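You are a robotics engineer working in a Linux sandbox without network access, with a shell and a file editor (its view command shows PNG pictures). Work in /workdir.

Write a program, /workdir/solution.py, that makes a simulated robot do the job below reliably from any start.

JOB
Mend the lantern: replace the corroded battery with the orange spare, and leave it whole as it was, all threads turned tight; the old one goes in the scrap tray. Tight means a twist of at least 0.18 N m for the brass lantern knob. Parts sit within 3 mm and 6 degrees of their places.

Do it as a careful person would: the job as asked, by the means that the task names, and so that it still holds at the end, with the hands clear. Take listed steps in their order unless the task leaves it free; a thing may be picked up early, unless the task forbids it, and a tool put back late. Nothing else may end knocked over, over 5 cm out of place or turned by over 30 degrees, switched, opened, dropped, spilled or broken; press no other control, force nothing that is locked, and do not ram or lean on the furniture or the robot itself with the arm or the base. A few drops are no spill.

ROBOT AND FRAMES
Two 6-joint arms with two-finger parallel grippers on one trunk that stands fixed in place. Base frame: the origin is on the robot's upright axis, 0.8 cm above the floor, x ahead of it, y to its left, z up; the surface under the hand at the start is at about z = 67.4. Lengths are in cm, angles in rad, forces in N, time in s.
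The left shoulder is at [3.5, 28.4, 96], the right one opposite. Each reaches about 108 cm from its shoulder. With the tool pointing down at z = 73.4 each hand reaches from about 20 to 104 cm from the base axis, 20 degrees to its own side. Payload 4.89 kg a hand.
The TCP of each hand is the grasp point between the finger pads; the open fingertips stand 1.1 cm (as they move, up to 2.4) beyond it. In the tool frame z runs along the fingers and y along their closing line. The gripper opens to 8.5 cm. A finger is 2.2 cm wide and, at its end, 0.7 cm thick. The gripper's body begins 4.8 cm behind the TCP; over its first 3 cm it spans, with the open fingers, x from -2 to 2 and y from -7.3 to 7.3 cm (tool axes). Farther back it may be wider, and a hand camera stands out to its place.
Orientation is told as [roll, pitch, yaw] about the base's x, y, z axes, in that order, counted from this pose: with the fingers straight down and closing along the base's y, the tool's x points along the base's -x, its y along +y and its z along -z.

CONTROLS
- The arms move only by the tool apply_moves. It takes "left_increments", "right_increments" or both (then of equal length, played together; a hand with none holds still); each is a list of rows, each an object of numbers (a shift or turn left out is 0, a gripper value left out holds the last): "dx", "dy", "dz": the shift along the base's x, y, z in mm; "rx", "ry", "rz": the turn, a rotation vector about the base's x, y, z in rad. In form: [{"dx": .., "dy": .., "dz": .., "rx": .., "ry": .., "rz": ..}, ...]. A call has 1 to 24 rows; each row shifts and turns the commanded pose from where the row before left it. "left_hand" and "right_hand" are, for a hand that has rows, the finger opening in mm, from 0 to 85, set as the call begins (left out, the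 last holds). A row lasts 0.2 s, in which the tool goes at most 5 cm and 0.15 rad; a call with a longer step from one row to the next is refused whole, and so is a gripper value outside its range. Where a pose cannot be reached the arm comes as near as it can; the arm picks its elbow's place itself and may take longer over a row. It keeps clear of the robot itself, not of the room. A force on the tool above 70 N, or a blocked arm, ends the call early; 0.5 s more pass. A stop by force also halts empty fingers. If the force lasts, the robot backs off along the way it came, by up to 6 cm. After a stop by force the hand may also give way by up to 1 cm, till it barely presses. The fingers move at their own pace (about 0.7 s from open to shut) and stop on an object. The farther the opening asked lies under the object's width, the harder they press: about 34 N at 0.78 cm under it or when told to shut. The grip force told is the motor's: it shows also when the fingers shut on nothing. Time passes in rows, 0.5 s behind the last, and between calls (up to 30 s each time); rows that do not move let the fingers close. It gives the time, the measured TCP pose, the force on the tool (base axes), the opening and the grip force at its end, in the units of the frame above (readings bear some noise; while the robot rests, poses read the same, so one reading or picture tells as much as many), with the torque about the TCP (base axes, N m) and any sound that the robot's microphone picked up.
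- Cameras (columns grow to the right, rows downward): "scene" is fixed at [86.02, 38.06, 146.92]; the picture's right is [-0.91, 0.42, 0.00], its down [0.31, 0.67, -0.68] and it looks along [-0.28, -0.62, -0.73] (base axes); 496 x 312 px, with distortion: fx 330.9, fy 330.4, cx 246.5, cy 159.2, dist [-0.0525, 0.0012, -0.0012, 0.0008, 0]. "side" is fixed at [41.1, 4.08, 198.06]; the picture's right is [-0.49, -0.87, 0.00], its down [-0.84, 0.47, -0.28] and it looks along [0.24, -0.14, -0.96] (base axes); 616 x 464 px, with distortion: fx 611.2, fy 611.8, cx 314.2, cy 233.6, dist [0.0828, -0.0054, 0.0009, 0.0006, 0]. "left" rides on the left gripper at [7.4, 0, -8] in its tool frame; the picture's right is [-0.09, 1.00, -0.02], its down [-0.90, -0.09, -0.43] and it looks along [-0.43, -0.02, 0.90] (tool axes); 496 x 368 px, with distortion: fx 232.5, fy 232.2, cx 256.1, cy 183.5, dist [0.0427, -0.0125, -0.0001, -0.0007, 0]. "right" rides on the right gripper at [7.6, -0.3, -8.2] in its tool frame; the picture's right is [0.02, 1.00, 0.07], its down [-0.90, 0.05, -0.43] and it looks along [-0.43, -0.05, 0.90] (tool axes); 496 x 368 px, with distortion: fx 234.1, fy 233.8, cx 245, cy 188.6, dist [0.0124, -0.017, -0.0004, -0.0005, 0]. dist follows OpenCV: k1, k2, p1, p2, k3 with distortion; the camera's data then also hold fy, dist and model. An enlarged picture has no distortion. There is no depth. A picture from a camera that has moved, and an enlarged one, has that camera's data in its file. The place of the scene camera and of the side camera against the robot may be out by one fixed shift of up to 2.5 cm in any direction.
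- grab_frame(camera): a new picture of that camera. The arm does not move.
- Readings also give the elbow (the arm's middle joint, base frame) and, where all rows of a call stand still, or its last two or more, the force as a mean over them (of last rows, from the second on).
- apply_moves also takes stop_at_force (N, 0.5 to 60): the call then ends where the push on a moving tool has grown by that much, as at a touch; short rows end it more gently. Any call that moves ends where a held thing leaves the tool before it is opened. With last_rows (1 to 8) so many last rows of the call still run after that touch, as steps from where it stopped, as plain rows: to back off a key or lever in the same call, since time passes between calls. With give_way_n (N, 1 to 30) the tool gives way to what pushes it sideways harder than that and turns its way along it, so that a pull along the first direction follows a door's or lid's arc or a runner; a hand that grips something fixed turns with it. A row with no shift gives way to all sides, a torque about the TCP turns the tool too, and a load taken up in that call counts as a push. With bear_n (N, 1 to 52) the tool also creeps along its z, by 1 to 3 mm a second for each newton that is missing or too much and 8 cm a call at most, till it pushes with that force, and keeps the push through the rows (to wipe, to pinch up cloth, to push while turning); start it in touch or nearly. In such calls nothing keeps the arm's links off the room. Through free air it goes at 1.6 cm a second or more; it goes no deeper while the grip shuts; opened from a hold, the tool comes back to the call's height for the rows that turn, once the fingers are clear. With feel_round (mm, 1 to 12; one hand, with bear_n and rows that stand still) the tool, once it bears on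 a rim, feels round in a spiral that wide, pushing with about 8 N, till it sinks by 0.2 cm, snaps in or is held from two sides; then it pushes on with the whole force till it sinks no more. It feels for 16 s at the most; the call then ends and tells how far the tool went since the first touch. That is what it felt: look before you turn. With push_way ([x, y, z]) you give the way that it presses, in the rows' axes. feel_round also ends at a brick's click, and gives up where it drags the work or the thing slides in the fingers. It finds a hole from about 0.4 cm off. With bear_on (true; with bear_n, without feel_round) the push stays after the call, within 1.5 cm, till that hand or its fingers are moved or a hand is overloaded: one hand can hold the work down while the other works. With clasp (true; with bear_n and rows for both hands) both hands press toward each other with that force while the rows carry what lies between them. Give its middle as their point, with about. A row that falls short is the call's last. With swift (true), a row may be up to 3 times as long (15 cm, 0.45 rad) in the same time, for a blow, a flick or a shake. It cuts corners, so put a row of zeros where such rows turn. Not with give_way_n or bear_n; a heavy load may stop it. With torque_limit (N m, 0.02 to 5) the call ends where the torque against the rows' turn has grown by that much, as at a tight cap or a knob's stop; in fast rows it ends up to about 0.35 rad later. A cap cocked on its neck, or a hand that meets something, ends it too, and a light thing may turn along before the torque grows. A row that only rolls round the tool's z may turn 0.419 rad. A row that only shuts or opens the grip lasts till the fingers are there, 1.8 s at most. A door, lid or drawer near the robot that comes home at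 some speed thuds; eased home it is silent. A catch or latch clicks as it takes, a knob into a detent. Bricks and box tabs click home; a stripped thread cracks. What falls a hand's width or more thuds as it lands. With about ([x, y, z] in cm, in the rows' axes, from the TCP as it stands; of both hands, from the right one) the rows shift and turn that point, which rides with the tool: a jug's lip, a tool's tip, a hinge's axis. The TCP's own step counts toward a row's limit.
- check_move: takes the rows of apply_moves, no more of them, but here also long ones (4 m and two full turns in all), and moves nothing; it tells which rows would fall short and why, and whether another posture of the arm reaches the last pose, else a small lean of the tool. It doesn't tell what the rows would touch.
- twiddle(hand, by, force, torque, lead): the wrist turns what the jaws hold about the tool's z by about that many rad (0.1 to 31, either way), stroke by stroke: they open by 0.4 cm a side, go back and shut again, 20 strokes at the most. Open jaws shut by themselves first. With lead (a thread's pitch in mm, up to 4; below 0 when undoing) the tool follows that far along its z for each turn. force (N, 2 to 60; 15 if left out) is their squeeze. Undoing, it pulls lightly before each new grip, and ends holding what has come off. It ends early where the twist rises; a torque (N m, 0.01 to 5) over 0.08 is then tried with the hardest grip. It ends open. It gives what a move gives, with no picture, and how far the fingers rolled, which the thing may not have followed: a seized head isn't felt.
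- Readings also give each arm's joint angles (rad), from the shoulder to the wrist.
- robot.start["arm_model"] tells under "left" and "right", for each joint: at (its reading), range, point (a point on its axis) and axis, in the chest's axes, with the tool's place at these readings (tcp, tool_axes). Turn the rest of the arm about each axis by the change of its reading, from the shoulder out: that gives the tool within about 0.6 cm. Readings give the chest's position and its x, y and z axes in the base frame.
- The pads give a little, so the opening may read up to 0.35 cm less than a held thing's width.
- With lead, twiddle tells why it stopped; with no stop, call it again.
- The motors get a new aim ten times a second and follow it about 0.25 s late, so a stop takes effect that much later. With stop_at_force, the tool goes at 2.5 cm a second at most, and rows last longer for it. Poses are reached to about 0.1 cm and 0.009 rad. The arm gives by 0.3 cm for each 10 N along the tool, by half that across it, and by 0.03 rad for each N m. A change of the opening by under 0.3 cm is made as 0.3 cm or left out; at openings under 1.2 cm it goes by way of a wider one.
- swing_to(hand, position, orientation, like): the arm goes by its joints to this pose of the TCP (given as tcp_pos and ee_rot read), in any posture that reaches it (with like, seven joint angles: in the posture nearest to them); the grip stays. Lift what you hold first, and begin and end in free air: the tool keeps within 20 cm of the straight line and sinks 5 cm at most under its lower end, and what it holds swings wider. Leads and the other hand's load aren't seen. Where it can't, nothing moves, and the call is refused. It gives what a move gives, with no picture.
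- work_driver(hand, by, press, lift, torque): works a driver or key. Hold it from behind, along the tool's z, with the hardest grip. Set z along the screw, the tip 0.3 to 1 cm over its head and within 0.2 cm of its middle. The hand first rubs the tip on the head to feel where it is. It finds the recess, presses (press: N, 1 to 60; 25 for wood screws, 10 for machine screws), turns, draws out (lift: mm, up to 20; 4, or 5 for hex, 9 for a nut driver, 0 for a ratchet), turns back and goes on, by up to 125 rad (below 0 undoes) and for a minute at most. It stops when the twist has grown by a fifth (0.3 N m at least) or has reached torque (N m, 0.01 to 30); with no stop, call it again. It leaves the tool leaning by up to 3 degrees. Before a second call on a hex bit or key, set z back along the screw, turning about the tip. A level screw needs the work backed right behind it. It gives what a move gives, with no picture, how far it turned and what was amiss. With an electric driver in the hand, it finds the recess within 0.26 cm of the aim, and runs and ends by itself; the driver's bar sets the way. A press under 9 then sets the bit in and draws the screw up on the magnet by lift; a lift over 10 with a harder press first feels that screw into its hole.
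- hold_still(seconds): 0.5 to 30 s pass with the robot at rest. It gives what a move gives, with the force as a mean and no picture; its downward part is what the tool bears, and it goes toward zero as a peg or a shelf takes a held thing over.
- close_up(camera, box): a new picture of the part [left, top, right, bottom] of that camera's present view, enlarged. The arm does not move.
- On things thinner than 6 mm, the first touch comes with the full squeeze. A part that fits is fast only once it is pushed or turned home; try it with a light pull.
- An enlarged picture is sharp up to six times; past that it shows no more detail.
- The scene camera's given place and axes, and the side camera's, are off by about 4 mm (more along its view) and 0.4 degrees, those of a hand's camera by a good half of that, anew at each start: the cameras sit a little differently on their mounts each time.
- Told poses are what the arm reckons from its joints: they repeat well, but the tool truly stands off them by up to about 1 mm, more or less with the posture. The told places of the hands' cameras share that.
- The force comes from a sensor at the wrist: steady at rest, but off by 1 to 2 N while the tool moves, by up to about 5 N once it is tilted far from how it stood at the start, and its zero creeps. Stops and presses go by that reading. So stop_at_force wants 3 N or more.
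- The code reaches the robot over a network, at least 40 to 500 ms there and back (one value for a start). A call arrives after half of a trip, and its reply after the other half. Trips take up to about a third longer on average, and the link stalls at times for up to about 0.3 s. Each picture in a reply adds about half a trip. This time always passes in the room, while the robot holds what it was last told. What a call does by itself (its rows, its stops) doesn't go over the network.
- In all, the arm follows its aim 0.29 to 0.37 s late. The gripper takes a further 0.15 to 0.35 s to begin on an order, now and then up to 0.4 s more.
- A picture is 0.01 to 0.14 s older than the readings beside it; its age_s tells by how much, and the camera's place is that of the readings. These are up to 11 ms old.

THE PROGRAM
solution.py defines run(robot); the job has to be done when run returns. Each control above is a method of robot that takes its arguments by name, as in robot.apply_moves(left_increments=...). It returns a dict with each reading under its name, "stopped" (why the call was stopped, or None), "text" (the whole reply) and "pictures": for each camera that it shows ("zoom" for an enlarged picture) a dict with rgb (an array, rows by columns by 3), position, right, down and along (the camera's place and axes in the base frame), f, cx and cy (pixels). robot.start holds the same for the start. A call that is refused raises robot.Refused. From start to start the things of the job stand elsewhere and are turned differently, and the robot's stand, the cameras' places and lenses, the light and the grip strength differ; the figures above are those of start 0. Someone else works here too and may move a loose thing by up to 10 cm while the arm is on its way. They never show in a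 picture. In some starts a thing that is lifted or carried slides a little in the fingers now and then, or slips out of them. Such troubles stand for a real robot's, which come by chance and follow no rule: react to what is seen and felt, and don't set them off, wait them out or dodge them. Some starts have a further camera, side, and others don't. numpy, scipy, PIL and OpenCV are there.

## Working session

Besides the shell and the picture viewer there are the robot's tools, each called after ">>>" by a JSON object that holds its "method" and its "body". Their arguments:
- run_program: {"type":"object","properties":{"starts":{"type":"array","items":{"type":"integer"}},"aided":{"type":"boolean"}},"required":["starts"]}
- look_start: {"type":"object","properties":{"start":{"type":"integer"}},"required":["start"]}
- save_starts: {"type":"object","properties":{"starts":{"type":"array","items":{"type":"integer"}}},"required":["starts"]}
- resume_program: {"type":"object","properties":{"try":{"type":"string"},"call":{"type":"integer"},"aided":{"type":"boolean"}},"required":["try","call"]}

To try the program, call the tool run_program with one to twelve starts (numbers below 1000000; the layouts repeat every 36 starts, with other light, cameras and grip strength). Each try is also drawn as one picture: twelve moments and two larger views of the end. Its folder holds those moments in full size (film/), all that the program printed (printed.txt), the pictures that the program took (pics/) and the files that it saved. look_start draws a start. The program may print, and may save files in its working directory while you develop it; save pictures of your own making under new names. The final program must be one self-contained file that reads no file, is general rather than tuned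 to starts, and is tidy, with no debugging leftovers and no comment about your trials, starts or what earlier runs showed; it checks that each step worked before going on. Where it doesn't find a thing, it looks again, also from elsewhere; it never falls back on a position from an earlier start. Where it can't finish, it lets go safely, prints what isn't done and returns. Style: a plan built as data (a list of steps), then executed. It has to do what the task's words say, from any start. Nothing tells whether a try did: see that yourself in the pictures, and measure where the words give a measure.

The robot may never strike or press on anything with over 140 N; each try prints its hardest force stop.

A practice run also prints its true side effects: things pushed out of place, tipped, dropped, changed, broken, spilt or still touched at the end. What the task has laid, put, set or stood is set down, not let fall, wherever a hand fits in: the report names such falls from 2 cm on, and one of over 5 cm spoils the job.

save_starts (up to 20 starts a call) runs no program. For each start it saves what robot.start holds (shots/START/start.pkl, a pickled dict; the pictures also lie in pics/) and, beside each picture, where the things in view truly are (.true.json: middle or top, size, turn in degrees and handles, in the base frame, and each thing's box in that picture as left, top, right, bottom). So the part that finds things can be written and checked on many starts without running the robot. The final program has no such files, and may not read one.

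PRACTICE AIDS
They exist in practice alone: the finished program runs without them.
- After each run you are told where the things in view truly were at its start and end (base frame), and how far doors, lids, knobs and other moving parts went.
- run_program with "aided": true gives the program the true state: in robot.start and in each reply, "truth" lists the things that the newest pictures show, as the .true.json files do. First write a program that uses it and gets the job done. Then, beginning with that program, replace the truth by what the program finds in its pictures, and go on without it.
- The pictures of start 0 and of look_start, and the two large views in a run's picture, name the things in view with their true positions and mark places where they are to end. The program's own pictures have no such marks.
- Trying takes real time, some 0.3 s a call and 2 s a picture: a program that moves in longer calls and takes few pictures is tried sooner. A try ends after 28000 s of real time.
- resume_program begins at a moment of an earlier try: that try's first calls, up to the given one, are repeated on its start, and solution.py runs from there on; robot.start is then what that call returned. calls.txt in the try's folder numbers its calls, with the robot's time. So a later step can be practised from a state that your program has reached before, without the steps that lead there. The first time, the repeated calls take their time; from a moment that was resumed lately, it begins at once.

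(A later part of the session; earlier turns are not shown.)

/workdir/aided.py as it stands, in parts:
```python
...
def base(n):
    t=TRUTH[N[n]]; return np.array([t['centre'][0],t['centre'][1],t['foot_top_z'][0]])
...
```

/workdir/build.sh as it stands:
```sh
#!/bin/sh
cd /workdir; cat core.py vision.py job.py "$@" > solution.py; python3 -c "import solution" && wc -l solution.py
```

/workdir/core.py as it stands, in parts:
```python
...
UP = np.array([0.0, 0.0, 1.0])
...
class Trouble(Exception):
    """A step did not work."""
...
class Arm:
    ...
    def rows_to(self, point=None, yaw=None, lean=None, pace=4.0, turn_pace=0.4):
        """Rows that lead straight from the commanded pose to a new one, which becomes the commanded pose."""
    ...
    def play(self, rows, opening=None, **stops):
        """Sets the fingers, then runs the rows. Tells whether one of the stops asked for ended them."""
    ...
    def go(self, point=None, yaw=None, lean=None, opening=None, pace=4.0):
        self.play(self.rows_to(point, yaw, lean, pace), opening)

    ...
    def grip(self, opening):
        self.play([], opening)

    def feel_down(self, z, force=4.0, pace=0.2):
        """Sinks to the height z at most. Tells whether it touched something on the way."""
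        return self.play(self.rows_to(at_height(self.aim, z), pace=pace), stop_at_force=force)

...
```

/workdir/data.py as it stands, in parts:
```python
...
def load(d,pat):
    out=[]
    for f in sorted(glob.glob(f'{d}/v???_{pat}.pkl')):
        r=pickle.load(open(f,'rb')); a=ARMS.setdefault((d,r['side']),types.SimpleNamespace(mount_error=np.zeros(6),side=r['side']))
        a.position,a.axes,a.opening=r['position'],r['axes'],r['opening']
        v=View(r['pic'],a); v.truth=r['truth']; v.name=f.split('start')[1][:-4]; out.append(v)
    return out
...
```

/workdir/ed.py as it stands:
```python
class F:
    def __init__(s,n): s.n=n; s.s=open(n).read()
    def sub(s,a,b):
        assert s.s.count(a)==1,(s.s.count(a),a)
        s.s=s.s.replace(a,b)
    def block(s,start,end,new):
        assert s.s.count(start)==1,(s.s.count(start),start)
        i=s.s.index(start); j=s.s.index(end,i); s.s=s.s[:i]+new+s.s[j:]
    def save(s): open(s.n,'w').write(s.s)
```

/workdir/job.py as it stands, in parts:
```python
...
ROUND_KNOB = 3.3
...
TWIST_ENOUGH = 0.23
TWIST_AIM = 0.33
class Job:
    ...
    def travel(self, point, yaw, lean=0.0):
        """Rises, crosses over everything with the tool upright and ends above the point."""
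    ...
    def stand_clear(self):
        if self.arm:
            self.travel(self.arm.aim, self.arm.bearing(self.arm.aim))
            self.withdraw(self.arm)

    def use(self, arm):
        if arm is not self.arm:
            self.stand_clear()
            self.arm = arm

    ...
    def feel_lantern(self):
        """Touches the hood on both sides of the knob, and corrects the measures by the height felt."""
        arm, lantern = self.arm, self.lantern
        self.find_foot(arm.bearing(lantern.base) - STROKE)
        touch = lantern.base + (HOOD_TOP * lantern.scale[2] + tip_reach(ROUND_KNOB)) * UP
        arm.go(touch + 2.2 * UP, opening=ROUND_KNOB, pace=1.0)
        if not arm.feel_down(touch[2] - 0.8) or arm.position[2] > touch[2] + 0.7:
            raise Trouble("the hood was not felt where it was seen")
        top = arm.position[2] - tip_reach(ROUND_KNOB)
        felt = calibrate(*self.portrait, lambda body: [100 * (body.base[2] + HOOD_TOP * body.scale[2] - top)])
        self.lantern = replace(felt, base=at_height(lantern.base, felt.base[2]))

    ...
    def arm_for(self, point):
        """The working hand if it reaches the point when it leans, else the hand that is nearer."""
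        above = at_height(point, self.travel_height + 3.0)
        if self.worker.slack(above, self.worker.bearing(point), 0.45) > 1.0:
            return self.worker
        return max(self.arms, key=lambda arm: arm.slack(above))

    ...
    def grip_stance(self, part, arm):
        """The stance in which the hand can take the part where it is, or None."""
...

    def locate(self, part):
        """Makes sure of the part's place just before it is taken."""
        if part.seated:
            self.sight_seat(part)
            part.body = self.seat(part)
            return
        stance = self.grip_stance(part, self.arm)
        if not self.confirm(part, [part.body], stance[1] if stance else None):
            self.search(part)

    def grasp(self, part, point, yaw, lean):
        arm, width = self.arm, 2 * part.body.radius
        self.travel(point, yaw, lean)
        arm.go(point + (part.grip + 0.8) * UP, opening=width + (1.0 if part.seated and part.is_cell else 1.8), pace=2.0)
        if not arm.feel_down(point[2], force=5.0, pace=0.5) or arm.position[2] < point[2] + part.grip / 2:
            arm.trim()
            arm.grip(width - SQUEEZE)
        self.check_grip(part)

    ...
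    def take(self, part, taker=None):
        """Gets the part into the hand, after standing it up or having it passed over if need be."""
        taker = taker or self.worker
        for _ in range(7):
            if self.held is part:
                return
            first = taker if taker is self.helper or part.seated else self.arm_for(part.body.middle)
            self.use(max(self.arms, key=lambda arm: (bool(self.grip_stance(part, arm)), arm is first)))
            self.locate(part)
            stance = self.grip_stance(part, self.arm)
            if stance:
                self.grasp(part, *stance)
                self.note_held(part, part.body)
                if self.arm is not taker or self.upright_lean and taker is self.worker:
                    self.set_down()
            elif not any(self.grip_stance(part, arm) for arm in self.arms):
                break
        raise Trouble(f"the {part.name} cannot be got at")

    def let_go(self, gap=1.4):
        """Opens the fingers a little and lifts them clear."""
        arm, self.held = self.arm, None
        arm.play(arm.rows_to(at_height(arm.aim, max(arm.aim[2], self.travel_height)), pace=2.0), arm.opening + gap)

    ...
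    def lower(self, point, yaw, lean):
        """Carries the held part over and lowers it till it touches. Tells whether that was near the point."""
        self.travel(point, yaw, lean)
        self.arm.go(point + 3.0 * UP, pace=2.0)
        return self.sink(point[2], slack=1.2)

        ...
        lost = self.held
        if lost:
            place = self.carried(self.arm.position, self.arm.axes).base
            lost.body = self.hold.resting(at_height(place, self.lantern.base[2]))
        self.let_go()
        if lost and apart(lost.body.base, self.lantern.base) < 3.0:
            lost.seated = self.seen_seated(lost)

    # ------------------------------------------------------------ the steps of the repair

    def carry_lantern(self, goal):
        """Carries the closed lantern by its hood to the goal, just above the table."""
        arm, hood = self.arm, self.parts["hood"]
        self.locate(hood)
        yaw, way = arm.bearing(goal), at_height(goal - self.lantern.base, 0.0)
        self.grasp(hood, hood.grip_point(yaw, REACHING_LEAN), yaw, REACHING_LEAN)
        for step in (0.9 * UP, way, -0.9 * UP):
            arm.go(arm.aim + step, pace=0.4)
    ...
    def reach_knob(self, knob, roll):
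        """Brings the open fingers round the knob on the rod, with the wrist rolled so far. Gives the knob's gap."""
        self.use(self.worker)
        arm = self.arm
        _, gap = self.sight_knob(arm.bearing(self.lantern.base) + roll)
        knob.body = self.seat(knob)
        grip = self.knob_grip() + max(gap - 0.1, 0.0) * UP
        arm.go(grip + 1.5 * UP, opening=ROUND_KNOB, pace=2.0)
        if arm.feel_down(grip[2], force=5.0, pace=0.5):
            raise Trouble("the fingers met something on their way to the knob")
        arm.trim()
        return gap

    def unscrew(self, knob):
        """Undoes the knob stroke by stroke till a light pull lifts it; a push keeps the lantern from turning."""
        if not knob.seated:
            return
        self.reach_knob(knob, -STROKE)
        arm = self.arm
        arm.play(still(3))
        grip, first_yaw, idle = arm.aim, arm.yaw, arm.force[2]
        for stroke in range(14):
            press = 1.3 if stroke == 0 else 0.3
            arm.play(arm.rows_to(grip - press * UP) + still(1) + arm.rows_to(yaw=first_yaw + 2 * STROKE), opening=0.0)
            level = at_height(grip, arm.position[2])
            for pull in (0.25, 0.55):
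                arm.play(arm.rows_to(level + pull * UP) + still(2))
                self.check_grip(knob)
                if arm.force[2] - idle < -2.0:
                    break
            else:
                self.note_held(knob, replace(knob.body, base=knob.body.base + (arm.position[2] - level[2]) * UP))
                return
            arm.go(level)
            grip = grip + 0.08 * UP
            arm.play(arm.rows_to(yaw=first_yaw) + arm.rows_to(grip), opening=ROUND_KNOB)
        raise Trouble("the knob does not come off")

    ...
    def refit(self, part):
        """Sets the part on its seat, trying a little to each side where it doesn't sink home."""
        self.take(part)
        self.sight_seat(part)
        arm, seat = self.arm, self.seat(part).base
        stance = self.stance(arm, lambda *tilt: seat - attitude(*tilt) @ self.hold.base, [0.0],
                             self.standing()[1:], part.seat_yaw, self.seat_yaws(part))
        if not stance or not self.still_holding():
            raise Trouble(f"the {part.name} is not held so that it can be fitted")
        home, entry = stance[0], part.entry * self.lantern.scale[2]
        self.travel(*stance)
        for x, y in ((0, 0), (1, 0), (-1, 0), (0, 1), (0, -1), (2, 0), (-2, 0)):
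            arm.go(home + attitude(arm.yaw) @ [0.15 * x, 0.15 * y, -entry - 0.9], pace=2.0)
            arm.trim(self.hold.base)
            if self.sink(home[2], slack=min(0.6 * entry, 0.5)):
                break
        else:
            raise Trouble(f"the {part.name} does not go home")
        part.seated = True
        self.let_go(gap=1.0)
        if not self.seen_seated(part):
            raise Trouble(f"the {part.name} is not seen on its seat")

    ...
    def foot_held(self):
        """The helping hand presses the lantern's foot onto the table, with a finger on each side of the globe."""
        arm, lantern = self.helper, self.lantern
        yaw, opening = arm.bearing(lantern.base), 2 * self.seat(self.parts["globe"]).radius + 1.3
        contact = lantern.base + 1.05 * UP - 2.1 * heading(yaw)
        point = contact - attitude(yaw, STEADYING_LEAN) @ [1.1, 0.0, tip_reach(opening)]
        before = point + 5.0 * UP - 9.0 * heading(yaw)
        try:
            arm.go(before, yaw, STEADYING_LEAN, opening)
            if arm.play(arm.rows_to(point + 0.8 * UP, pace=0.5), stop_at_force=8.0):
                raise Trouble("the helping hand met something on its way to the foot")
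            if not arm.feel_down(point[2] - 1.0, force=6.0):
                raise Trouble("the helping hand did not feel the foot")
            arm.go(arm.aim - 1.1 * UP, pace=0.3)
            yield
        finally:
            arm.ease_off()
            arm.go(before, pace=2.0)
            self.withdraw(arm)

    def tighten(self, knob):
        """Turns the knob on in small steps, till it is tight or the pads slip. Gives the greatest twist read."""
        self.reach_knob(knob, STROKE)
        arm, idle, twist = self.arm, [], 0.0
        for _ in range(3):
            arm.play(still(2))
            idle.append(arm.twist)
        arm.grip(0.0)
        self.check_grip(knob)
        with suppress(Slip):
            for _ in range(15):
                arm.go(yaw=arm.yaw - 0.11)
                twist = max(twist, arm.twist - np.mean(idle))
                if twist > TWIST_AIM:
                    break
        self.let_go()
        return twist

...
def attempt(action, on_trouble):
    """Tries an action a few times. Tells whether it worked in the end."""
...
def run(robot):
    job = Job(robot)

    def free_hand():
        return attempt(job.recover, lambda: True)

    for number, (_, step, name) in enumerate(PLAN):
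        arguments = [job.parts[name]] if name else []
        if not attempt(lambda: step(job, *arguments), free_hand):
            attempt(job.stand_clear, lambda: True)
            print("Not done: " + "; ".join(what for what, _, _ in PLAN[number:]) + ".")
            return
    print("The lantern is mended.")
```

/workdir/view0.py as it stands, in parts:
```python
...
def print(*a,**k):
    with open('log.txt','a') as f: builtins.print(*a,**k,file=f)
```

```bash
cd /workdir && cat > e1.py <<'EOF'
from ed import F
c=F('core.py')
c.sub('''    def feel_down(self, z, force=4.0, pace=0.2):''','''    def approach(self, point, opening=None):
        """Goes slowly to the point, through what ought to be free air."""
        if self.play(self.rows_to(point, pace=0.5), opening, stop_at_force=8.0):
            raise Trouble(f"the {self.side} hand met something on its way")

    def feel_down(self, z, force=4.0, pace=0.2):''')
c.save()
j=F('job.py')
j.sub("arm.go(touch + 2.2 * UP, opening=ROUND_KNOB, pace=1.0)","arm.approach(touch + 1.5 * UP, ROUND_KNOB)")
j.sub("arm.go(point + (part.grip + 0.8) * UP, opening=width + (1.0 if part.seated and part.is_cell else 1.8), pace=2.0)",
      "arm.approach(point + (part.grip + 0.8) * UP, width + (1.0 if part.seated and part.is_cell else 1.8))")
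j.sub("self.arm.go(point + 3.0 * UP, pace=2.0)","self.arm.approach(point + 1.5 * UP)")
j.sub('''        arm.go(grip + 1.5 * UP, opening=ROUND_KNOB, pace=2.0)
        if arm.feel_down(grip[2], force=5.0, pace=0.5):
            raise Trouble("the fingers met something on their way to the knob")
''','''        arm.approach(grip, ROUND_KNOB)
''')
j.sub('''            if arm.play(arm.rows_to(point + 0.8 * UP, pace=0.5), stop_at_force=8.0):
                raise Trouble("the helping hand met something on its way to the foot")
''','''            arm.approach(point + 0.8 * UP)
''')
j.sub('''        self.travel(*stance)
        for x, y''','''        self.travel(*stance)
        arm.approach(home + (entry + 0.9) * UP)
        for x, y''')
j.sub('''            first = taker if taker is self.helper or part.seated else self.arm_for(part.body.middle)
            self.use(max(self.arms, key=lambda arm: (bool(self.grip_stance(part, arm)), arm is first)))
''','''            self.use(self.worker if part.seated else self.arm_to_fetch(part, taker))
''')
j.sub('''            elif not any(self.grip_stance(part, arm) for arm in self.arms):''','''            elif part.seated or self.arm_to_fetch(part, taker) is self.arm:''')
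j.sub('''    def locate(self, part):''','''    def arm_to_fetch(self, part, taker):
        """The hand that can take the part off the table; if both can, the one that is to have it."""
        nearer = self.arm_for(part.body.middle)
        able = [arm for arm in (taker, nearer, *self.arms) if self.grip_stance(part, arm)]
        return able[0] if able else nearer

    def locate(self, part):''')
j.sub("for pull in (0.25, 0.55):","for pull in (0.25, 0.55, 0.9, 1.5):")
j.sub("            arm.go(level)\n","            arm.go(level, pace=0.3)\n")
j.sub('''    # ------------------------------------------------------------ the steps of the repair
''','''    def leave_off(self):
        """Lets go of what is still held where it meets something below, and takes the hands away."""
        if self.held:
            self.arm.feel_down(self.lantern.base[2] + 2.0, force=5.5, pace=0.3)
            self.let_go()
        self.stand_clear()

    # ------------------------------------------------------------ the steps of the repair
''')
j.sub("attempt(job.stand_clear, lambda: True)","attempt(job.leave_off, lambda: True)")
j.save()
EOF
python3 e1.py && ./build.sh dev.py
```

```text
1442 solution.py
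```

>>> {"method": "run_program", "body": {"starts": [10,7], "aided": true}}

```text
start 10: the program ran to its end; ended at 714 s after 263 calls; force stops 0; side effects: none; picture: runs/019_start10/film.png
truly, at the start (base frame, cm): cast lantern foot middle [81.1, 29.9, 72.6], turned -135.0 degrees; clear lantern globe middle [81.1, 29.9, 71.9], turned -135.0 degrees; solar lantern hood middle [81.1, 29.9, 75.4], turned -135.0 degrees; orange spare middle [80.4, 42.8, 70.8], turned -113.0 degrees; brass lantern knob middle [81.1, 29.9, 77.4], turned -19.0 degrees; corroded battery middle [81.9, 30.7, 72.2], turned -135.0 degrees; scrap top [88.3, 4.9, 67.9], turned -114.0 degrees; spare cell holder middle [79.5, 44.1, 68.7], turned -111.0 degrees
truly, at the end (base frame, cm): cast lantern foot middle [81.1, 29.9, 72.6], turned -137.0 degrees; clear lantern globe middle [81.2, 29.9, 71.9], turned -137.0 degrees; solar lantern hood middle [81.2, 29.9, 75.4], turned -138.0 degrees; orange spare middle [82.0, 30.7, 72.2], turned 100.0 degrees; brass lantern knob middle [81.1, 29.9, 77.3], turned -21.0 degrees; corroded battery middle [88.5, 4.3, 68.5], turned 28.0 degrees; scrap top [88.5, 4.8, 67.9], turned -114.0 degrees; spare cell holder middle [79.5, 44.1, 68.7], turned -111.0 degrees
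truly, parts that move: light meter power button slides from 0 (shut) to 2 (open) mm: -0 at the start, -0 to -0 on the way, -0 at the end; copper pickup ring turns from -20 (shut) to 20 (open) degrees: -2.6 at the start, -2.6 to -2.6 on the way, -2.6 at the end; flashlight button slides from 0 (shut) to 2 (open) mm: -0 at the start, -0 to -0 on the way, -0 at the end; tachometer button slides from 0 (shut) to 2 (open) mm: -0 at the start, -0 to -0 on the way, -0 at the end; tester jaw slides from 8 (shut) to 0 (open) mm: 0 at the start, 0 to 0 on the way, 0 at the end
The knob is tightened to 0.31 N m.
The lantern is mended.

start 7: the program ran to its end; ended at 775 s after 290 calls; force stops 0; side effects: none; picture: runs/019_start7/film.png
truly, at the start (base frame, cm): cast lantern foot middle [83.0, -8.9, 72.1], turned -63.0 degrees; clear lantern globe middle [83.0, -8.9, 71.5], turned -63.0 degrees; solar lantern hood middle [83.0, -8.9, 75.0], turned -63.0 degrees; orange spare middle [86.3, 13.8, 70.4], turned 77.0 degrees; brass lantern knob middle [83.0, -8.9, 76.9], turned -41.0 degrees; corroded battery middle [82.5, -7.8, 71.8], turned -63.0 degrees; scrap top [82.5, -36.3, 67.6], turned -69.0 degrees; scrap tray middle [82.5, -36.3, 68.3], turned -69.0 degrees; spare cell holder middle [86.8, 15.4, 68.3], turned -108.0 degrees; battery middle [88.9, -52.0, 68.2], turned 1.0 degrees; battery middle [88.6, -54.3, 68.2], turned 1.0 degrees
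truly, at the end (base frame, cm): cast lantern foot middle [83.2, -8.9, 72.1], turned -64.0 degrees; clear lantern globe middle [83.1, -8.9, 71.5], turned -66.0 degrees; solar lantern hood middle [83.2, -8.9, 75.0], turned -64.0 degrees; orange spare middle [82.6, -7.7, 71.8], turned -12.0 degrees; brass lantern knob middle [83.2, -8.9, 76.8], turned -65.0 degrees; corroded battery middle [81.6, -35.4, 68.2], turned 45.0 degrees; scrap top [82.5, -36.3, 67.6], turned -69.0 degrees
truly, parts that move: copper pickup ring turns from -20 (shut) to 20 (open) degrees: 0.6 at the start, 0.6 to 0.6 on the way, 0.6 at the end; tachometer button slides from 0 (shut) to 2 (open) mm: -0 at the start, -0 to -0 on the way, -0 at the end; light meter power button slides from 0 (shut) to 2 (open) mm: -0 at the start, -0 to -0 on the way, -0 at the end; flashlight button slides from 0 (shut) to 2 (open) mm: -0 at the start, -0 to -0 on the way, -0 at the end; tester jaw slides from 9 (shut) to 0 (open) mm: 0 at the start, 0 to 0 on the way, 0 at the end
Trouble: the fingers missed the globe
The knob is tightened to 0.48 N m.
The lantern is mended.
```

```bash
cd /workdir; grep -n "" runs/019_start7/log.txt | cut -c1-200 | grep -B14 -A40 -m1 "!! grasp" | grep -v "best_near"; sed -n '/> screw_down/,$p' runs/019_start7/log.txt | cut -c1-200 | tail -48
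```

```text
270:  < grip_stance globe right = ([ 76.18 -26.    73.17],0.04,0.00)
271:  < grip_stance globe right = ([ 76.18 -26.    73.17],0.04,0.00)
272:  > confirm globe (B[ 76.18 -26.    67.22]) 0.04
273:   . 145 389.6 r [76.11, -25.96, 81.24] [0.0, 1.436] F [-0.2, 0.0, 0.4] T 0.01 w 8.52
274:   . 147 392.6 r [76.11, -25.93, 81.25] [0.0, 0.031] F [0.3, 0.2, 0.0] T -0.04 w 8.52
277:  < confirm = True
278:  < grip_stance globe right = ([ 76.13 -26.03  73.17],0.04,0.00)
279:  > grasp globe [ 76.13 -26.03  73.17] 0.04 0.00
280:   . 149 395.5 r [76.07, -26.04, 81.24] [0.0, 0.035] F [0.5, -0.2, 0.0] T -0.03 w 8.52
281:   . 150 399.2 r [76.08, -26.02, 76.36] [0.0, 0.035] F [0.4, 0.1, 0.1] T 0.0 w 6.92
282:   . 151 401.2 r [76.07, -26.0, 74.97] [-0.002, 0.036] F [0.9, -1.1, 1.7] T -0.01 w 6.92 stopped in row 5): the force on the tool changed by as muc
283:   . 152 403.6 r [76.07, -25.97, 81.24] [-0.002, 0.035] F [0.4, 0.3, -0.6] T -0.02 w 8.32
284:   !! grasp the fingers missed the globe
285:  !! take the fingers missed the globe
286: !! refit the fingers missed the globe
287:> recover
288: . 153 405.2 r [76.07, -25.96, 81.23] [-0.002, 0.035] F [0.3, 0.0, -0.7] T -0.01 w 8.32
289: . 154 406.7 r [76.07, -25.96, 81.23] [-0.002, 0.035] F [0.6, 0.0, -0.8] T -0.02 w 8.32
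290:> refit globe
291: > take globe
292:  < grip_stance globe right = ([ 76.13 -26.03  73.17],0.04,0.00)
293:  < grip_stance globe right = ([ 76.13 -26.03  73.17],0.04,0.00)
294:  < grip_stance globe left = ([ 75.69 -25.99  73.09],-0.10,0.35)
295:  < grip_stance globe right = ([ 76.13 -26.03  73.17],0.04,0.00)
296:  < grip_stance globe right = ([ 76.13 -26.03  73.17],0.04,0.00)
297:  > confirm globe (B[ 76.13 -26.03  67.22]) 0.04
298:   . 155 409.1 r [76.06, -25.96, 81.23] [-0.002, -1.37] F [1.0, 0.2, 0.1] T -0.02 w 8.32
299:   . 157 412.1 r [76.07, -25.95, 81.24] [-0.002, 0.038] F [-0.1, 0.2, -0.7] T -0.02 w 8.32
302:  < confirm = False
303:  > search globe
304:   . 159 415.4 r [76.06, -25.98, 89.39] [-0.002, 0.035] F [-0.1, -0.2, -0.2] T -0.02 w 8.32
305:   likely (0.32,B[ 78.53 -20.33  67.22])
306:   > confirm globe (B[ 78.53 -20.33  67.22],B[ 78.53 -20.33  68.3 ])
307:    . 161 422.9 r [78.5, -20.33, 81.19] [0.002, -0.59] F [0.5, 0.1, 0.5] T -0.02 w 8.32
308:    . 163 425.9 r [78.51, -20.33, 81.22] [0.002, 0.81] F [0.0, 0.2, -0.1] T 0.0 w 8.32
313:   < confirm = True
314:  < grip_stance globe right = ([ 78.52 -20.24  73.17],0.04,0.00)
315:  > grasp globe [ 78.52 -20.24  73.17] 0.04 0.00
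316:   . 165 429.2 r [78.47, -20.19, 81.19] [0.001, 0.031] F [0.5, 0.3, -0.1] T -0.02 w 8.32
317:   . 166 432.8 r [78.47, -20.2, 76.44] [0.002, 0.035] F [0.7, -0.5, -0.1] T 0.01 w 6.92
318:   . 167 435.3 r [78.49, -20.2, 73.14] [0.002, 0.035] F [0.4, 0.4, -0.1] T -0.01 w 6.92
319:   . 168 437.1 r [78.49, -20.21, 73.14] [0.002, 0.035] F [0.6, 0.0, 0.3] T 0.0 w 5.08
320:  > note_held globe B[ 78.52 -20.24  67.22]
321:  HOLD B[-0.05 -0.    5.92][ 0.  0. -1.] -0.0
322: > find_foot 0.24
323:  . 169 441.8 r [82.99, -8.86, 84.7] [0.0, 0.239] F [0.6, -0.9, -0.6] T -0.01 w 5.08
   < best_near v47 1.50 = (0.47,B[83.17 -8.92 67.22])
  < find_foot = v47
 < sight_knob = (0.51,0.00)
 . 261 714.7 l [72.66, -3.94, 75.26] [-0.791, -0.433] F [2.1, -0.9, 1.4] T 0.0 w 6.44
 . 262 719.7 l [80.93, -7.73, 71.06] [-0.793, -0.433] F [2.3, -1.1, 1.2] T 0.01 w 6.44
 . 263 722.3 l [80.92, -7.72, 70.19] [-0.8, -0.426] F [2.3, -1.4, 2.7] T 0.0 w 6.44 stopped in row 8: the force on the tool changed by as much
 . 264 724.1 l [80.88, -7.8, 70.15] [-0.813, -0.433] F [1.4, -0.4, 19.6] T 0.02 w 6.48
 > tighten knob
  > reach_knob knob 2.78
   > sight_knob 3.02
    > find_foot 3.02
     . 265 725.8 r [83.13, -8.97, 81.31] [0.0, 3.028] F [0.6, 0.3, -0.8] T -0.02 w 8.52
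     < best_near v48 1.50 = (0.45,B[83.19 -8.92 67.22])
    < find_foot = v48
   < sight_knob = (0.49,0.03)
   . 267 729.8 r [83.13, -8.93, 78.93] [0.002, 3.028] F [0.2, -0.3, 0.6] T 0.03 w 3.32
   . 268 731.1 r [83.19, -8.86, 78.83] [0.002, 3.028] F [0.7, -0.3, 0.4] T 0.02 w 3.32
  < reach_knob = 0.03
  . 269 732.5 r [83.2, -8.86, 78.82] [0.002, 3.028] F [0.6, -0.5, 0.0] T 0.01 w 3.32
  . 270 734.0 r [83.2, -8.86, 78.82] [0.002, 3.028] F [0.3, -0.3, 0.2] T 0.01 w 3.32
  . 271 735.5 r [83.2, -8.86, 78.82] [0.002, 3.028] F [0.6, -0.1, 0.3] T 0.01 w 3.32
  . 272 737.3 r [83.17, -8.88, 78.87] [0.002, 3.028] F [0.5, -1.3, 0.0] T -0.02 w 2.16
  . 273 738.6 r [83.18, -8.89, 78.85] [0.002, 2.92] F [-2.4, 0.6, 2.3] T 0.04 w 2.12
  . 274 739.8 r [83.18, -8.89, 78.85] [0.002, 2.812] F [-2.5, 1.6, 1.2] T 0.09 w 2.12
  . 275 741.1 r [83.18, -8.89, 78.85] [0.002, 2.7] F [-1.9, 0.8, 1.3] T 0.13 w 2.12
  . 276 742.4 r [83.18, -8.89, 78.85] [0.002, 2.595] F [-1.5, 0.8, 2.4] T 0.16 w 2.12
  . 277 743.6 r [83.18, -8.89, 78.84] [0.003, 2.486] F [2.0, 0.6, 2.2] T 0.22 w 2.16
  . 278 745.0 r [83.18, -8.9, 78.84] [0.003, 2.375] F [3.8, 0.4, 1.4] T 0.26 w 2.16
  . 279 746.3 r [83.18, -8.89, 78.83] [0.004, 2.274] F [3.4, -0.2, 2.0] T 0.32 w 2.16
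  . 280 747.6 r [83.18, -8.9, 78.83] [0.004, 2.164] F [4.1, 0.0, 2.3] T 0.49 w 2.16
  . 281 750.0 r [83.23, -8.91, 81.25] [0.004, 2.154] F [0.7, -0.5, -0.2] T -0.01 w 3.52
 < tighten = 0.48
 . 282 752.3 l [80.9, -7.73, 70.61] [-0.796, -0.438] F [2.4, -0.7, 0.4] T -0.04 w 7.28
 . 283 754.8 l [72.63, -3.98, 75.31] [-0.796, -0.44] F [3.2, -1.1, 0.7] T -0.03 w 7.28
 . 284 759.1 l [47.96, 47.99, 99.43] [-0.005, -0.002] F [0.8, -0.4, -0.5] T 0.03 w 7.28
> put_back
> inspect
 > find_foot 0.24
  . 285 762.5 r [83.2, -8.89, 81.12] [0.0, 0.25] F [1.0, 0.0, -0.3] T 0.0 w 8.52
  < best_near v49 1.50 = (0.51,B[83.19 -8.91 67.22])
 < find_foot = v49
 < best_near v49 0.20 = (0.51,B[83.19 -8.93 67.22])
 > sight_tray
  . 287 767.5 r [82.57, -36.21, 86.39] [-0.002, 1.477] F [0.4, -0.5, 0.0] T 0.01 w 8.52
  < find_tray (v50) = ([ 82.5  -36.25  67.4 ],6.38)
 < sight_tray = True
. 289 771.1 r [82.55, -36.2, 86.39] [-0.002, -0.096] F [0.9, -0.4, 0.3] T -0.01 w 8.52
. 290 775.1 r [48.14, -48.06, 99.36] [-0.002, 0.0] F [1.1, -0.6, -0.2] T -0.01 w 8.52
```

View /workdir/runs/019_start7/film.png

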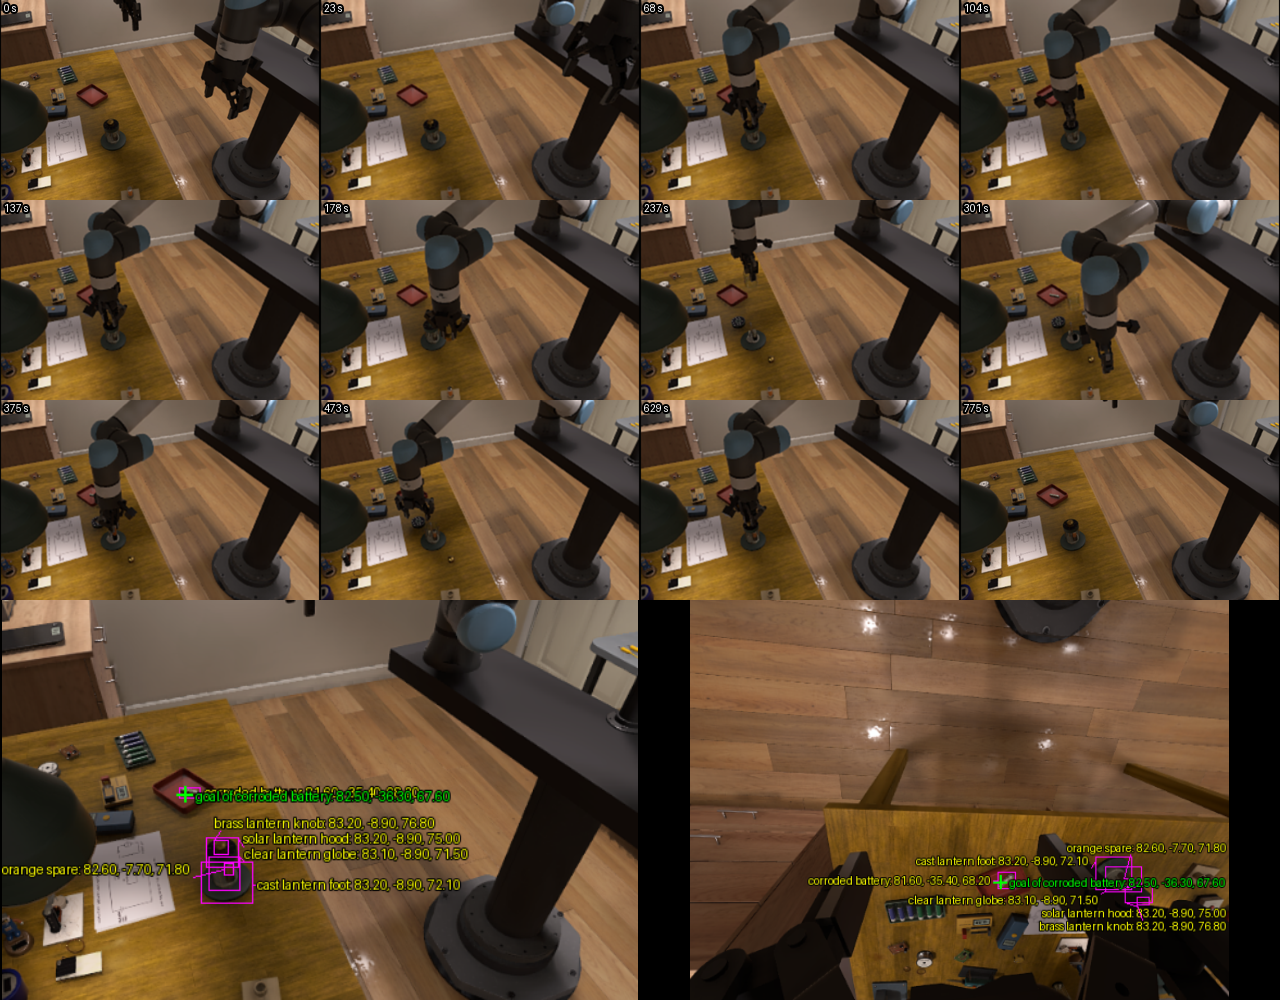

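```bash
cd /workdir && cat > kn.py <<'EOF'
import sys,glob,pickle,numpy as np
for d in sys.argv[1:]:
    fs=sorted(glob.glob(d+'/v*.pkl'))
    out=[]
    for f in ([f for f in fs if 'measure' in f or 'find_foot' in f][1],fs[-1]):
        T=pickle.load(open(f,'rb'))['truth']
        k,ft,h=T['brass lantern knob'],T['cast lantern foot'],T['solar lantern hood']
        key=[x for x in k if 'turn' in x][0]
        out.append('%6.1f dz %.3f'%((k[key]-ft[key]+180)%360-180,k['middle'][2]-h['middle'][2]))
    print(d,out,fs[-1][-18:])
EOF
python3 kn.py runs/014_start{4,6,8,15,16,19,14} runs/019_start{7,10} runs/013_start1; sed -n '/> screw_down/,$p' runs/019_start10/log.txt | cut -c1-170 | grep '\. ' | head -62 | tail -42
```

```text
  . 208 562.2 l [81.01, 29.78, 79.52] [0.0, -2.775] F [-3.7, -0.1, 9.8] T 0.01 w 2.04
  . 209 563.6 l [81.01, 29.78, 79.52] [0.0, -2.777] F [-0.2, -0.5, 0.4] T 0.02 w 2.04
  . 210 568.4 l [80.98, 29.79, 79.56] [-0.005, 2.777] F [-0.6, -0.6, 0.4] T 0.01 w 3.32
  . 211 570.5 l [81.0, 29.81, 79.56] [-0.003, 2.777] F [-3.6, 0.5, 12.0] T 0.0 w 2.04
  . 212 576.5 l [81.11, 29.79, 79.49] [-0.005, 0.004] F [0.3, -0.1, 8.9] T 0.02 w 2.04
  . 213 582.5 l [81.01, 29.78, 79.44] [0.0, -2.78] F [-4.0, 0.6, 9.7] T 0.01 w 2.04
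  . 214 583.9 l [81.01, 29.78, 79.44] [0.0, -2.78] F [-1.1, 0.2, 0.0] T 0.0 w 2.04
  . 215 588.6 l [81.02, 29.8, 79.46] [0.0, 2.775] F [-0.9, -0.2, 0.0] T 0.01 w 3.28
  . 216 590.6 l [81.03, 29.81, 79.48] [0.0, 2.773] F [-4.2, 0.2, 11.9] T 0.0 w 2.0
  . 217 596.6 l [81.09, 29.8, 79.42] [-0.007, 0.0] F [-0.6, -0.3, 11.4] T 0.01 w 2.0
  . 218 602.5 l [81.02, 29.81, 79.36] [0.004, -2.782] F [0.7, -0.2, 9.2] T 0.03 w 2.0
  . 219 603.9 l [81.02, 29.81, 79.36] [0.004, -2.782] F [0.3, -0.1, 0.0] T 0.03 w 2.0
  . 220 608.8 l [80.99, 29.81, 79.38] [-0.002, 2.771] F [-0.2, -0.3, -0.3] T -0.01 w 3.32
  . 221 611.0 l [81.0, 29.84, 79.39] [-0.002, 2.771] F [-3.5, 0.3, 11.8] T 0.0 w 2.04
  . 222 617.0 l [81.12, 29.79, 79.35] [-0.007, -0.004] F [2.6, 0.0, 10.5] T 0.01 w 2.04
  . 223 622.8 l [81.0, 29.76, 79.26] [-0.002, -2.592] F [-0.6, -0.4, 0.6] T -0.09 w 2.04 stopped in row 2): the torque grew by the amount asked; th
  . 224 624.3 l [81.0, 29.78, 79.27] [-0.002, -2.587] F [-0.7, -3.2, -0.4] T -0.01 w 2.04
  . 225 629.1 l [80.99, 29.84, 79.29] [0.002, 2.8] F [-0.4, 0.1, 0.0] T 0.0 w 3.28
   . 226 632.3 l [81.03, 29.82, 81.76] [0.002, 2.8] F [-0.7, 0.0, -0.5] T -0.02 w 8.52
   < best_near v40 1.50 = (0.52,B[81.   29.89 67.58])
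 . 228 639.4 r [71.46, 23.06, 75.73] [-0.805, 0.644] F [-1.2, 1.4, 1.2] T -0.22 w 6.12
 . 229 644.6 r [78.72, 28.44, 71.49] [-0.805, 0.644] F [-1.4, 1.9, 1.0] T -0.27 w 6.12
 . 230 647.5 r [78.73, 28.42, 70.49] [-0.805, 0.646] F [-1.7, 1.7, 3.0] T -0.27 w 6.12 stopped in row 9): the force on the tool changed by as muc
 . 231 650.7 r [78.71, 28.34, 70.63] [-0.815, 0.642] F [-6.6, -4.2, 21.0] T -0.22 w 5.48
     . 232 653.5 l [81.05, 29.8, 81.75] [0.002, 2.8] F [-0.7, -0.1, 0.0] T -0.01 w 8.52
   . 234 657.6 l [81.02, 29.9, 79.36] [0.003, 2.8] F [-0.2, -0.1, 0.9] T -0.01 w 3.28
  . 235 659.2 l [81.02, 29.9, 79.36] [0.003, 2.8] F [-0.5, 0.3, 0.9] T -0.01 w 3.28
  . 236 660.8 l [81.02, 29.9, 79.36] [0.003, 2.8] F [-0.2, -0.3, 0.7] T -0.01 w 3.28
  . 237 662.4 l [81.02, 29.9, 79.36] [0.003, 2.8] F [-0.3, -0.1, 0.5] T -0.01 w 3.28
  . 238 664.6 l [81.09, 29.87, 79.31] [0.003, 2.8] F [-0.8, 0.2, 0.5] T 0.01 w 2.04
  . 239 666.0 l [81.09, 29.87, 79.3] [0.005, 2.693] F [0.7, 0.8, -0.1] T 0.12 w 2.04
  . 240 667.5 l [81.09, 29.87, 79.3] [0.003, 2.583] F [0.7, 0.5, 0.1] T 0.14 w 2.04
  . 241 668.9 l [81.09, 29.87, 79.3] [0.005, 2.476] F [1.1, -0.1, 0.0] T 0.19 w 2.0
  . 242 670.3 l [81.1, 29.87, 79.3] [0.002, 2.368] F [1.2, 0.2, 0.3] T 0.21 w 2.0
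  . 243 671.7 l [81.09, 29.88, 79.29] [0.005, 2.26] F [1.0, 0.9, 0.6] T 0.26 w 2.0
  . 244 673.1 l [81.09, 29.88, 79.3] [0.002, 2.152] F [0.4, 1.1, 0.4] T 0.26 w 2.0
  . 245 674.4 l [81.09, 29.89, 79.29] [0.002, 2.042] F [0.6, 0.1, 0.7] T 0.29 w 2.04
  . 246 675.8 l [81.1, 29.9, 79.3] [-0.002, 1.927] F [3.2, 0.4, 0.0] T 0.3 w 2.04
  . 247 677.1 l [81.11, 29.95, 79.31] [0.003, 1.819] F [1.4, 0.9, 0.2] T 0.22 w 2.04
  . 248 678.5 l [81.12, 29.96, 79.31] [0.005, 1.709] F [1.0, 0.7, 0.3] T 0.15 w 2.04
  . 249 679.9 l [81.13, 29.95, 79.32] [0.004, 1.592] F [1.4, -0.1, 0.2] T 0.09 w 2.04
  . 250 681.3 l [81.12, 29.95, 79.32] [0.003, 1.486] F [1.1, 0.5, 0.4] T 0.18 w 2.0Traceback (most recent call last):
  File "/workdir/kn.py", line 8, in <module>
    key=[x for x in k if 'turn' in x][0]
        ~~~~~~~~~~~~~~~~~~~~~~~~~~~~~^^^
IndexError: list index out of range
```

```bash
cd /workdir && python3 -c "
import pickle,glob
f=sorted(glob.glob('runs/019_start10/v*.pkl'))[-1]
print(pickle.load(open(f,'rb'))['truth']['brass lantern knob'])"; sed -i "s/if 'turn' in x/if 'turn' in x or 'yaw' in x/" kn.py; python3 kn.py runs/014_start{4,6,8,15,16,19,14} runs/019_start{7,10} runs/013_start1; grep -A8 '\. 250 ' runs/019_start10/log.txt | cut -c1-150
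```

```text
{'name': 'brass lantern knob', 'centre': [81.1, 29.9, 77.3], 'size': [2.1, 2.1, 1.7], 'yaw': -21.0, 'tilt': 0, 'foot_top_z': [76.4, 78.1]}
  . 250 681.3 l [81.12, 29.95, 79.32] [0.003, 1.486] F [1.1, 0.5, 0.4] T 0.18 w 2.0
  . 251 682.7 l [81.14, 29.94, 79.32] [0.001, 1.38] F [1.2, 0.5, 0.1] T 0.3 w 2.04
  . 252 684.2 l [81.14, 29.93, 79.33] [0.002, 1.269] F [1.6, -0.7, -0.2] T 0.23 w 2.04
  . 253 685.5 l [81.15, 29.9, 79.33] [0.004, 1.155] F [1.0, -0.4, 0.4] T 0.17 w 2.04
  . 254 687.7 l [81.03, 29.91, 81.71] [0.003, 1.154] F [-1.0, -0.7, -0.7] T -0.01 w 3.48
 < tighten = 0.31
 . 255 690.1 r [78.7, 28.41, 70.91] [-0.805, 0.637] F [-1.0, 2.0, 0.8] T -0.26 w 6.68
 . 256 692.8 r [71.63, 22.93, 75.63] [-0.805, 0.637] F [-1.3, 2.1, 1.0] T -0.27 w 6.68
 . 257 698.0 r [48.03, -48.07, 99.72] [-0.003, 0.0] F [-0.2, -0.5, -0.2] T 0.0 w 6.68Traceback (most recent call last):
  File "/workdir/kn.py", line 9, in <module>
    out.append('%6.1f dz %.3f'%((k[key]-ft[key]+180)%360-180,k['middle'][2]-h['middle'][2]))
                                                             ~^^^^^^^^^^
KeyError: 'middle'
```

```bash
cd /workdir && sed -i "s/'middle'/'centre'/g" kn.py; python3 kn.py runs/014_start{4,6,8,15,16,19,14} runs/019_start{7,10} runs/013_start1
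```

```text
runs/014_start4 [' 106.0 dz 2.000', ' 146.0 dz 1.900'] 041_sight_tray.pkl
runs/014_start6 ['-163.0 dz 2.000', ' 100.0 dz 1.800'] 042_sight_tray.pkl
runs/014_start8 ['   0.0 dz 2.000', ' -12.0 dz 2.000'] 042_sight_tray.pkl
runs/014_start15 ['   0.0 dz 1.900', '-103.0 dz 1.900'] 056_sight_tray.pkl
runs/014_start16 ['-123.0 dz 1.900', ' 122.0 dz 1.800'] 050_sight_tray.pkl
runs/014_start19 [' 161.0 dz 1.900', ' 102.0 dz 1.800'] 052_sight_tray.pkl
runs/014_start14 ['   0.0 dz 1.900', '-135.0 dz 1.900'] v065_find_foot.pkl
runs/019_start7 ['  22.0 dz 1.900', '  -1.0 dz 1.800'] 050_sight_tray.pkl
runs/019_start10 [' 116.0 dz 2.000', ' 116.0 dz 1.900'] 043_sight_tray.pkl
runs/013_start1 ['  48.0 dz 2.000', ' -89.0 dz 1.900'] 1/v043_inspect.pkl
```

```bash
cd /workdir && cat > e1.py <<'EOF'
from ed import F
j=F('job.py')
j.sub('''            for _ in range(15):
                arm.go(yaw=arm.yaw - 0.11)
                twist = max(twist, arm.twist - np.mean(idle))
                if twist > TWIST_AIM:
                    break
''','''            for _ in range(22):
                arm.go(yaw=arm.yaw - 0.08)
                reading = arm.twist - np.mean(idle)
                twist = max(twist, reading)
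                if twist > TWIST_AIM or twist > max(TWIST_ENOUGH, reading) + 0.06:
                    break
''')
j.save()
EOF
python3 e1.py && ./build.sh dev.py
```

```text
1443 solution.py
```

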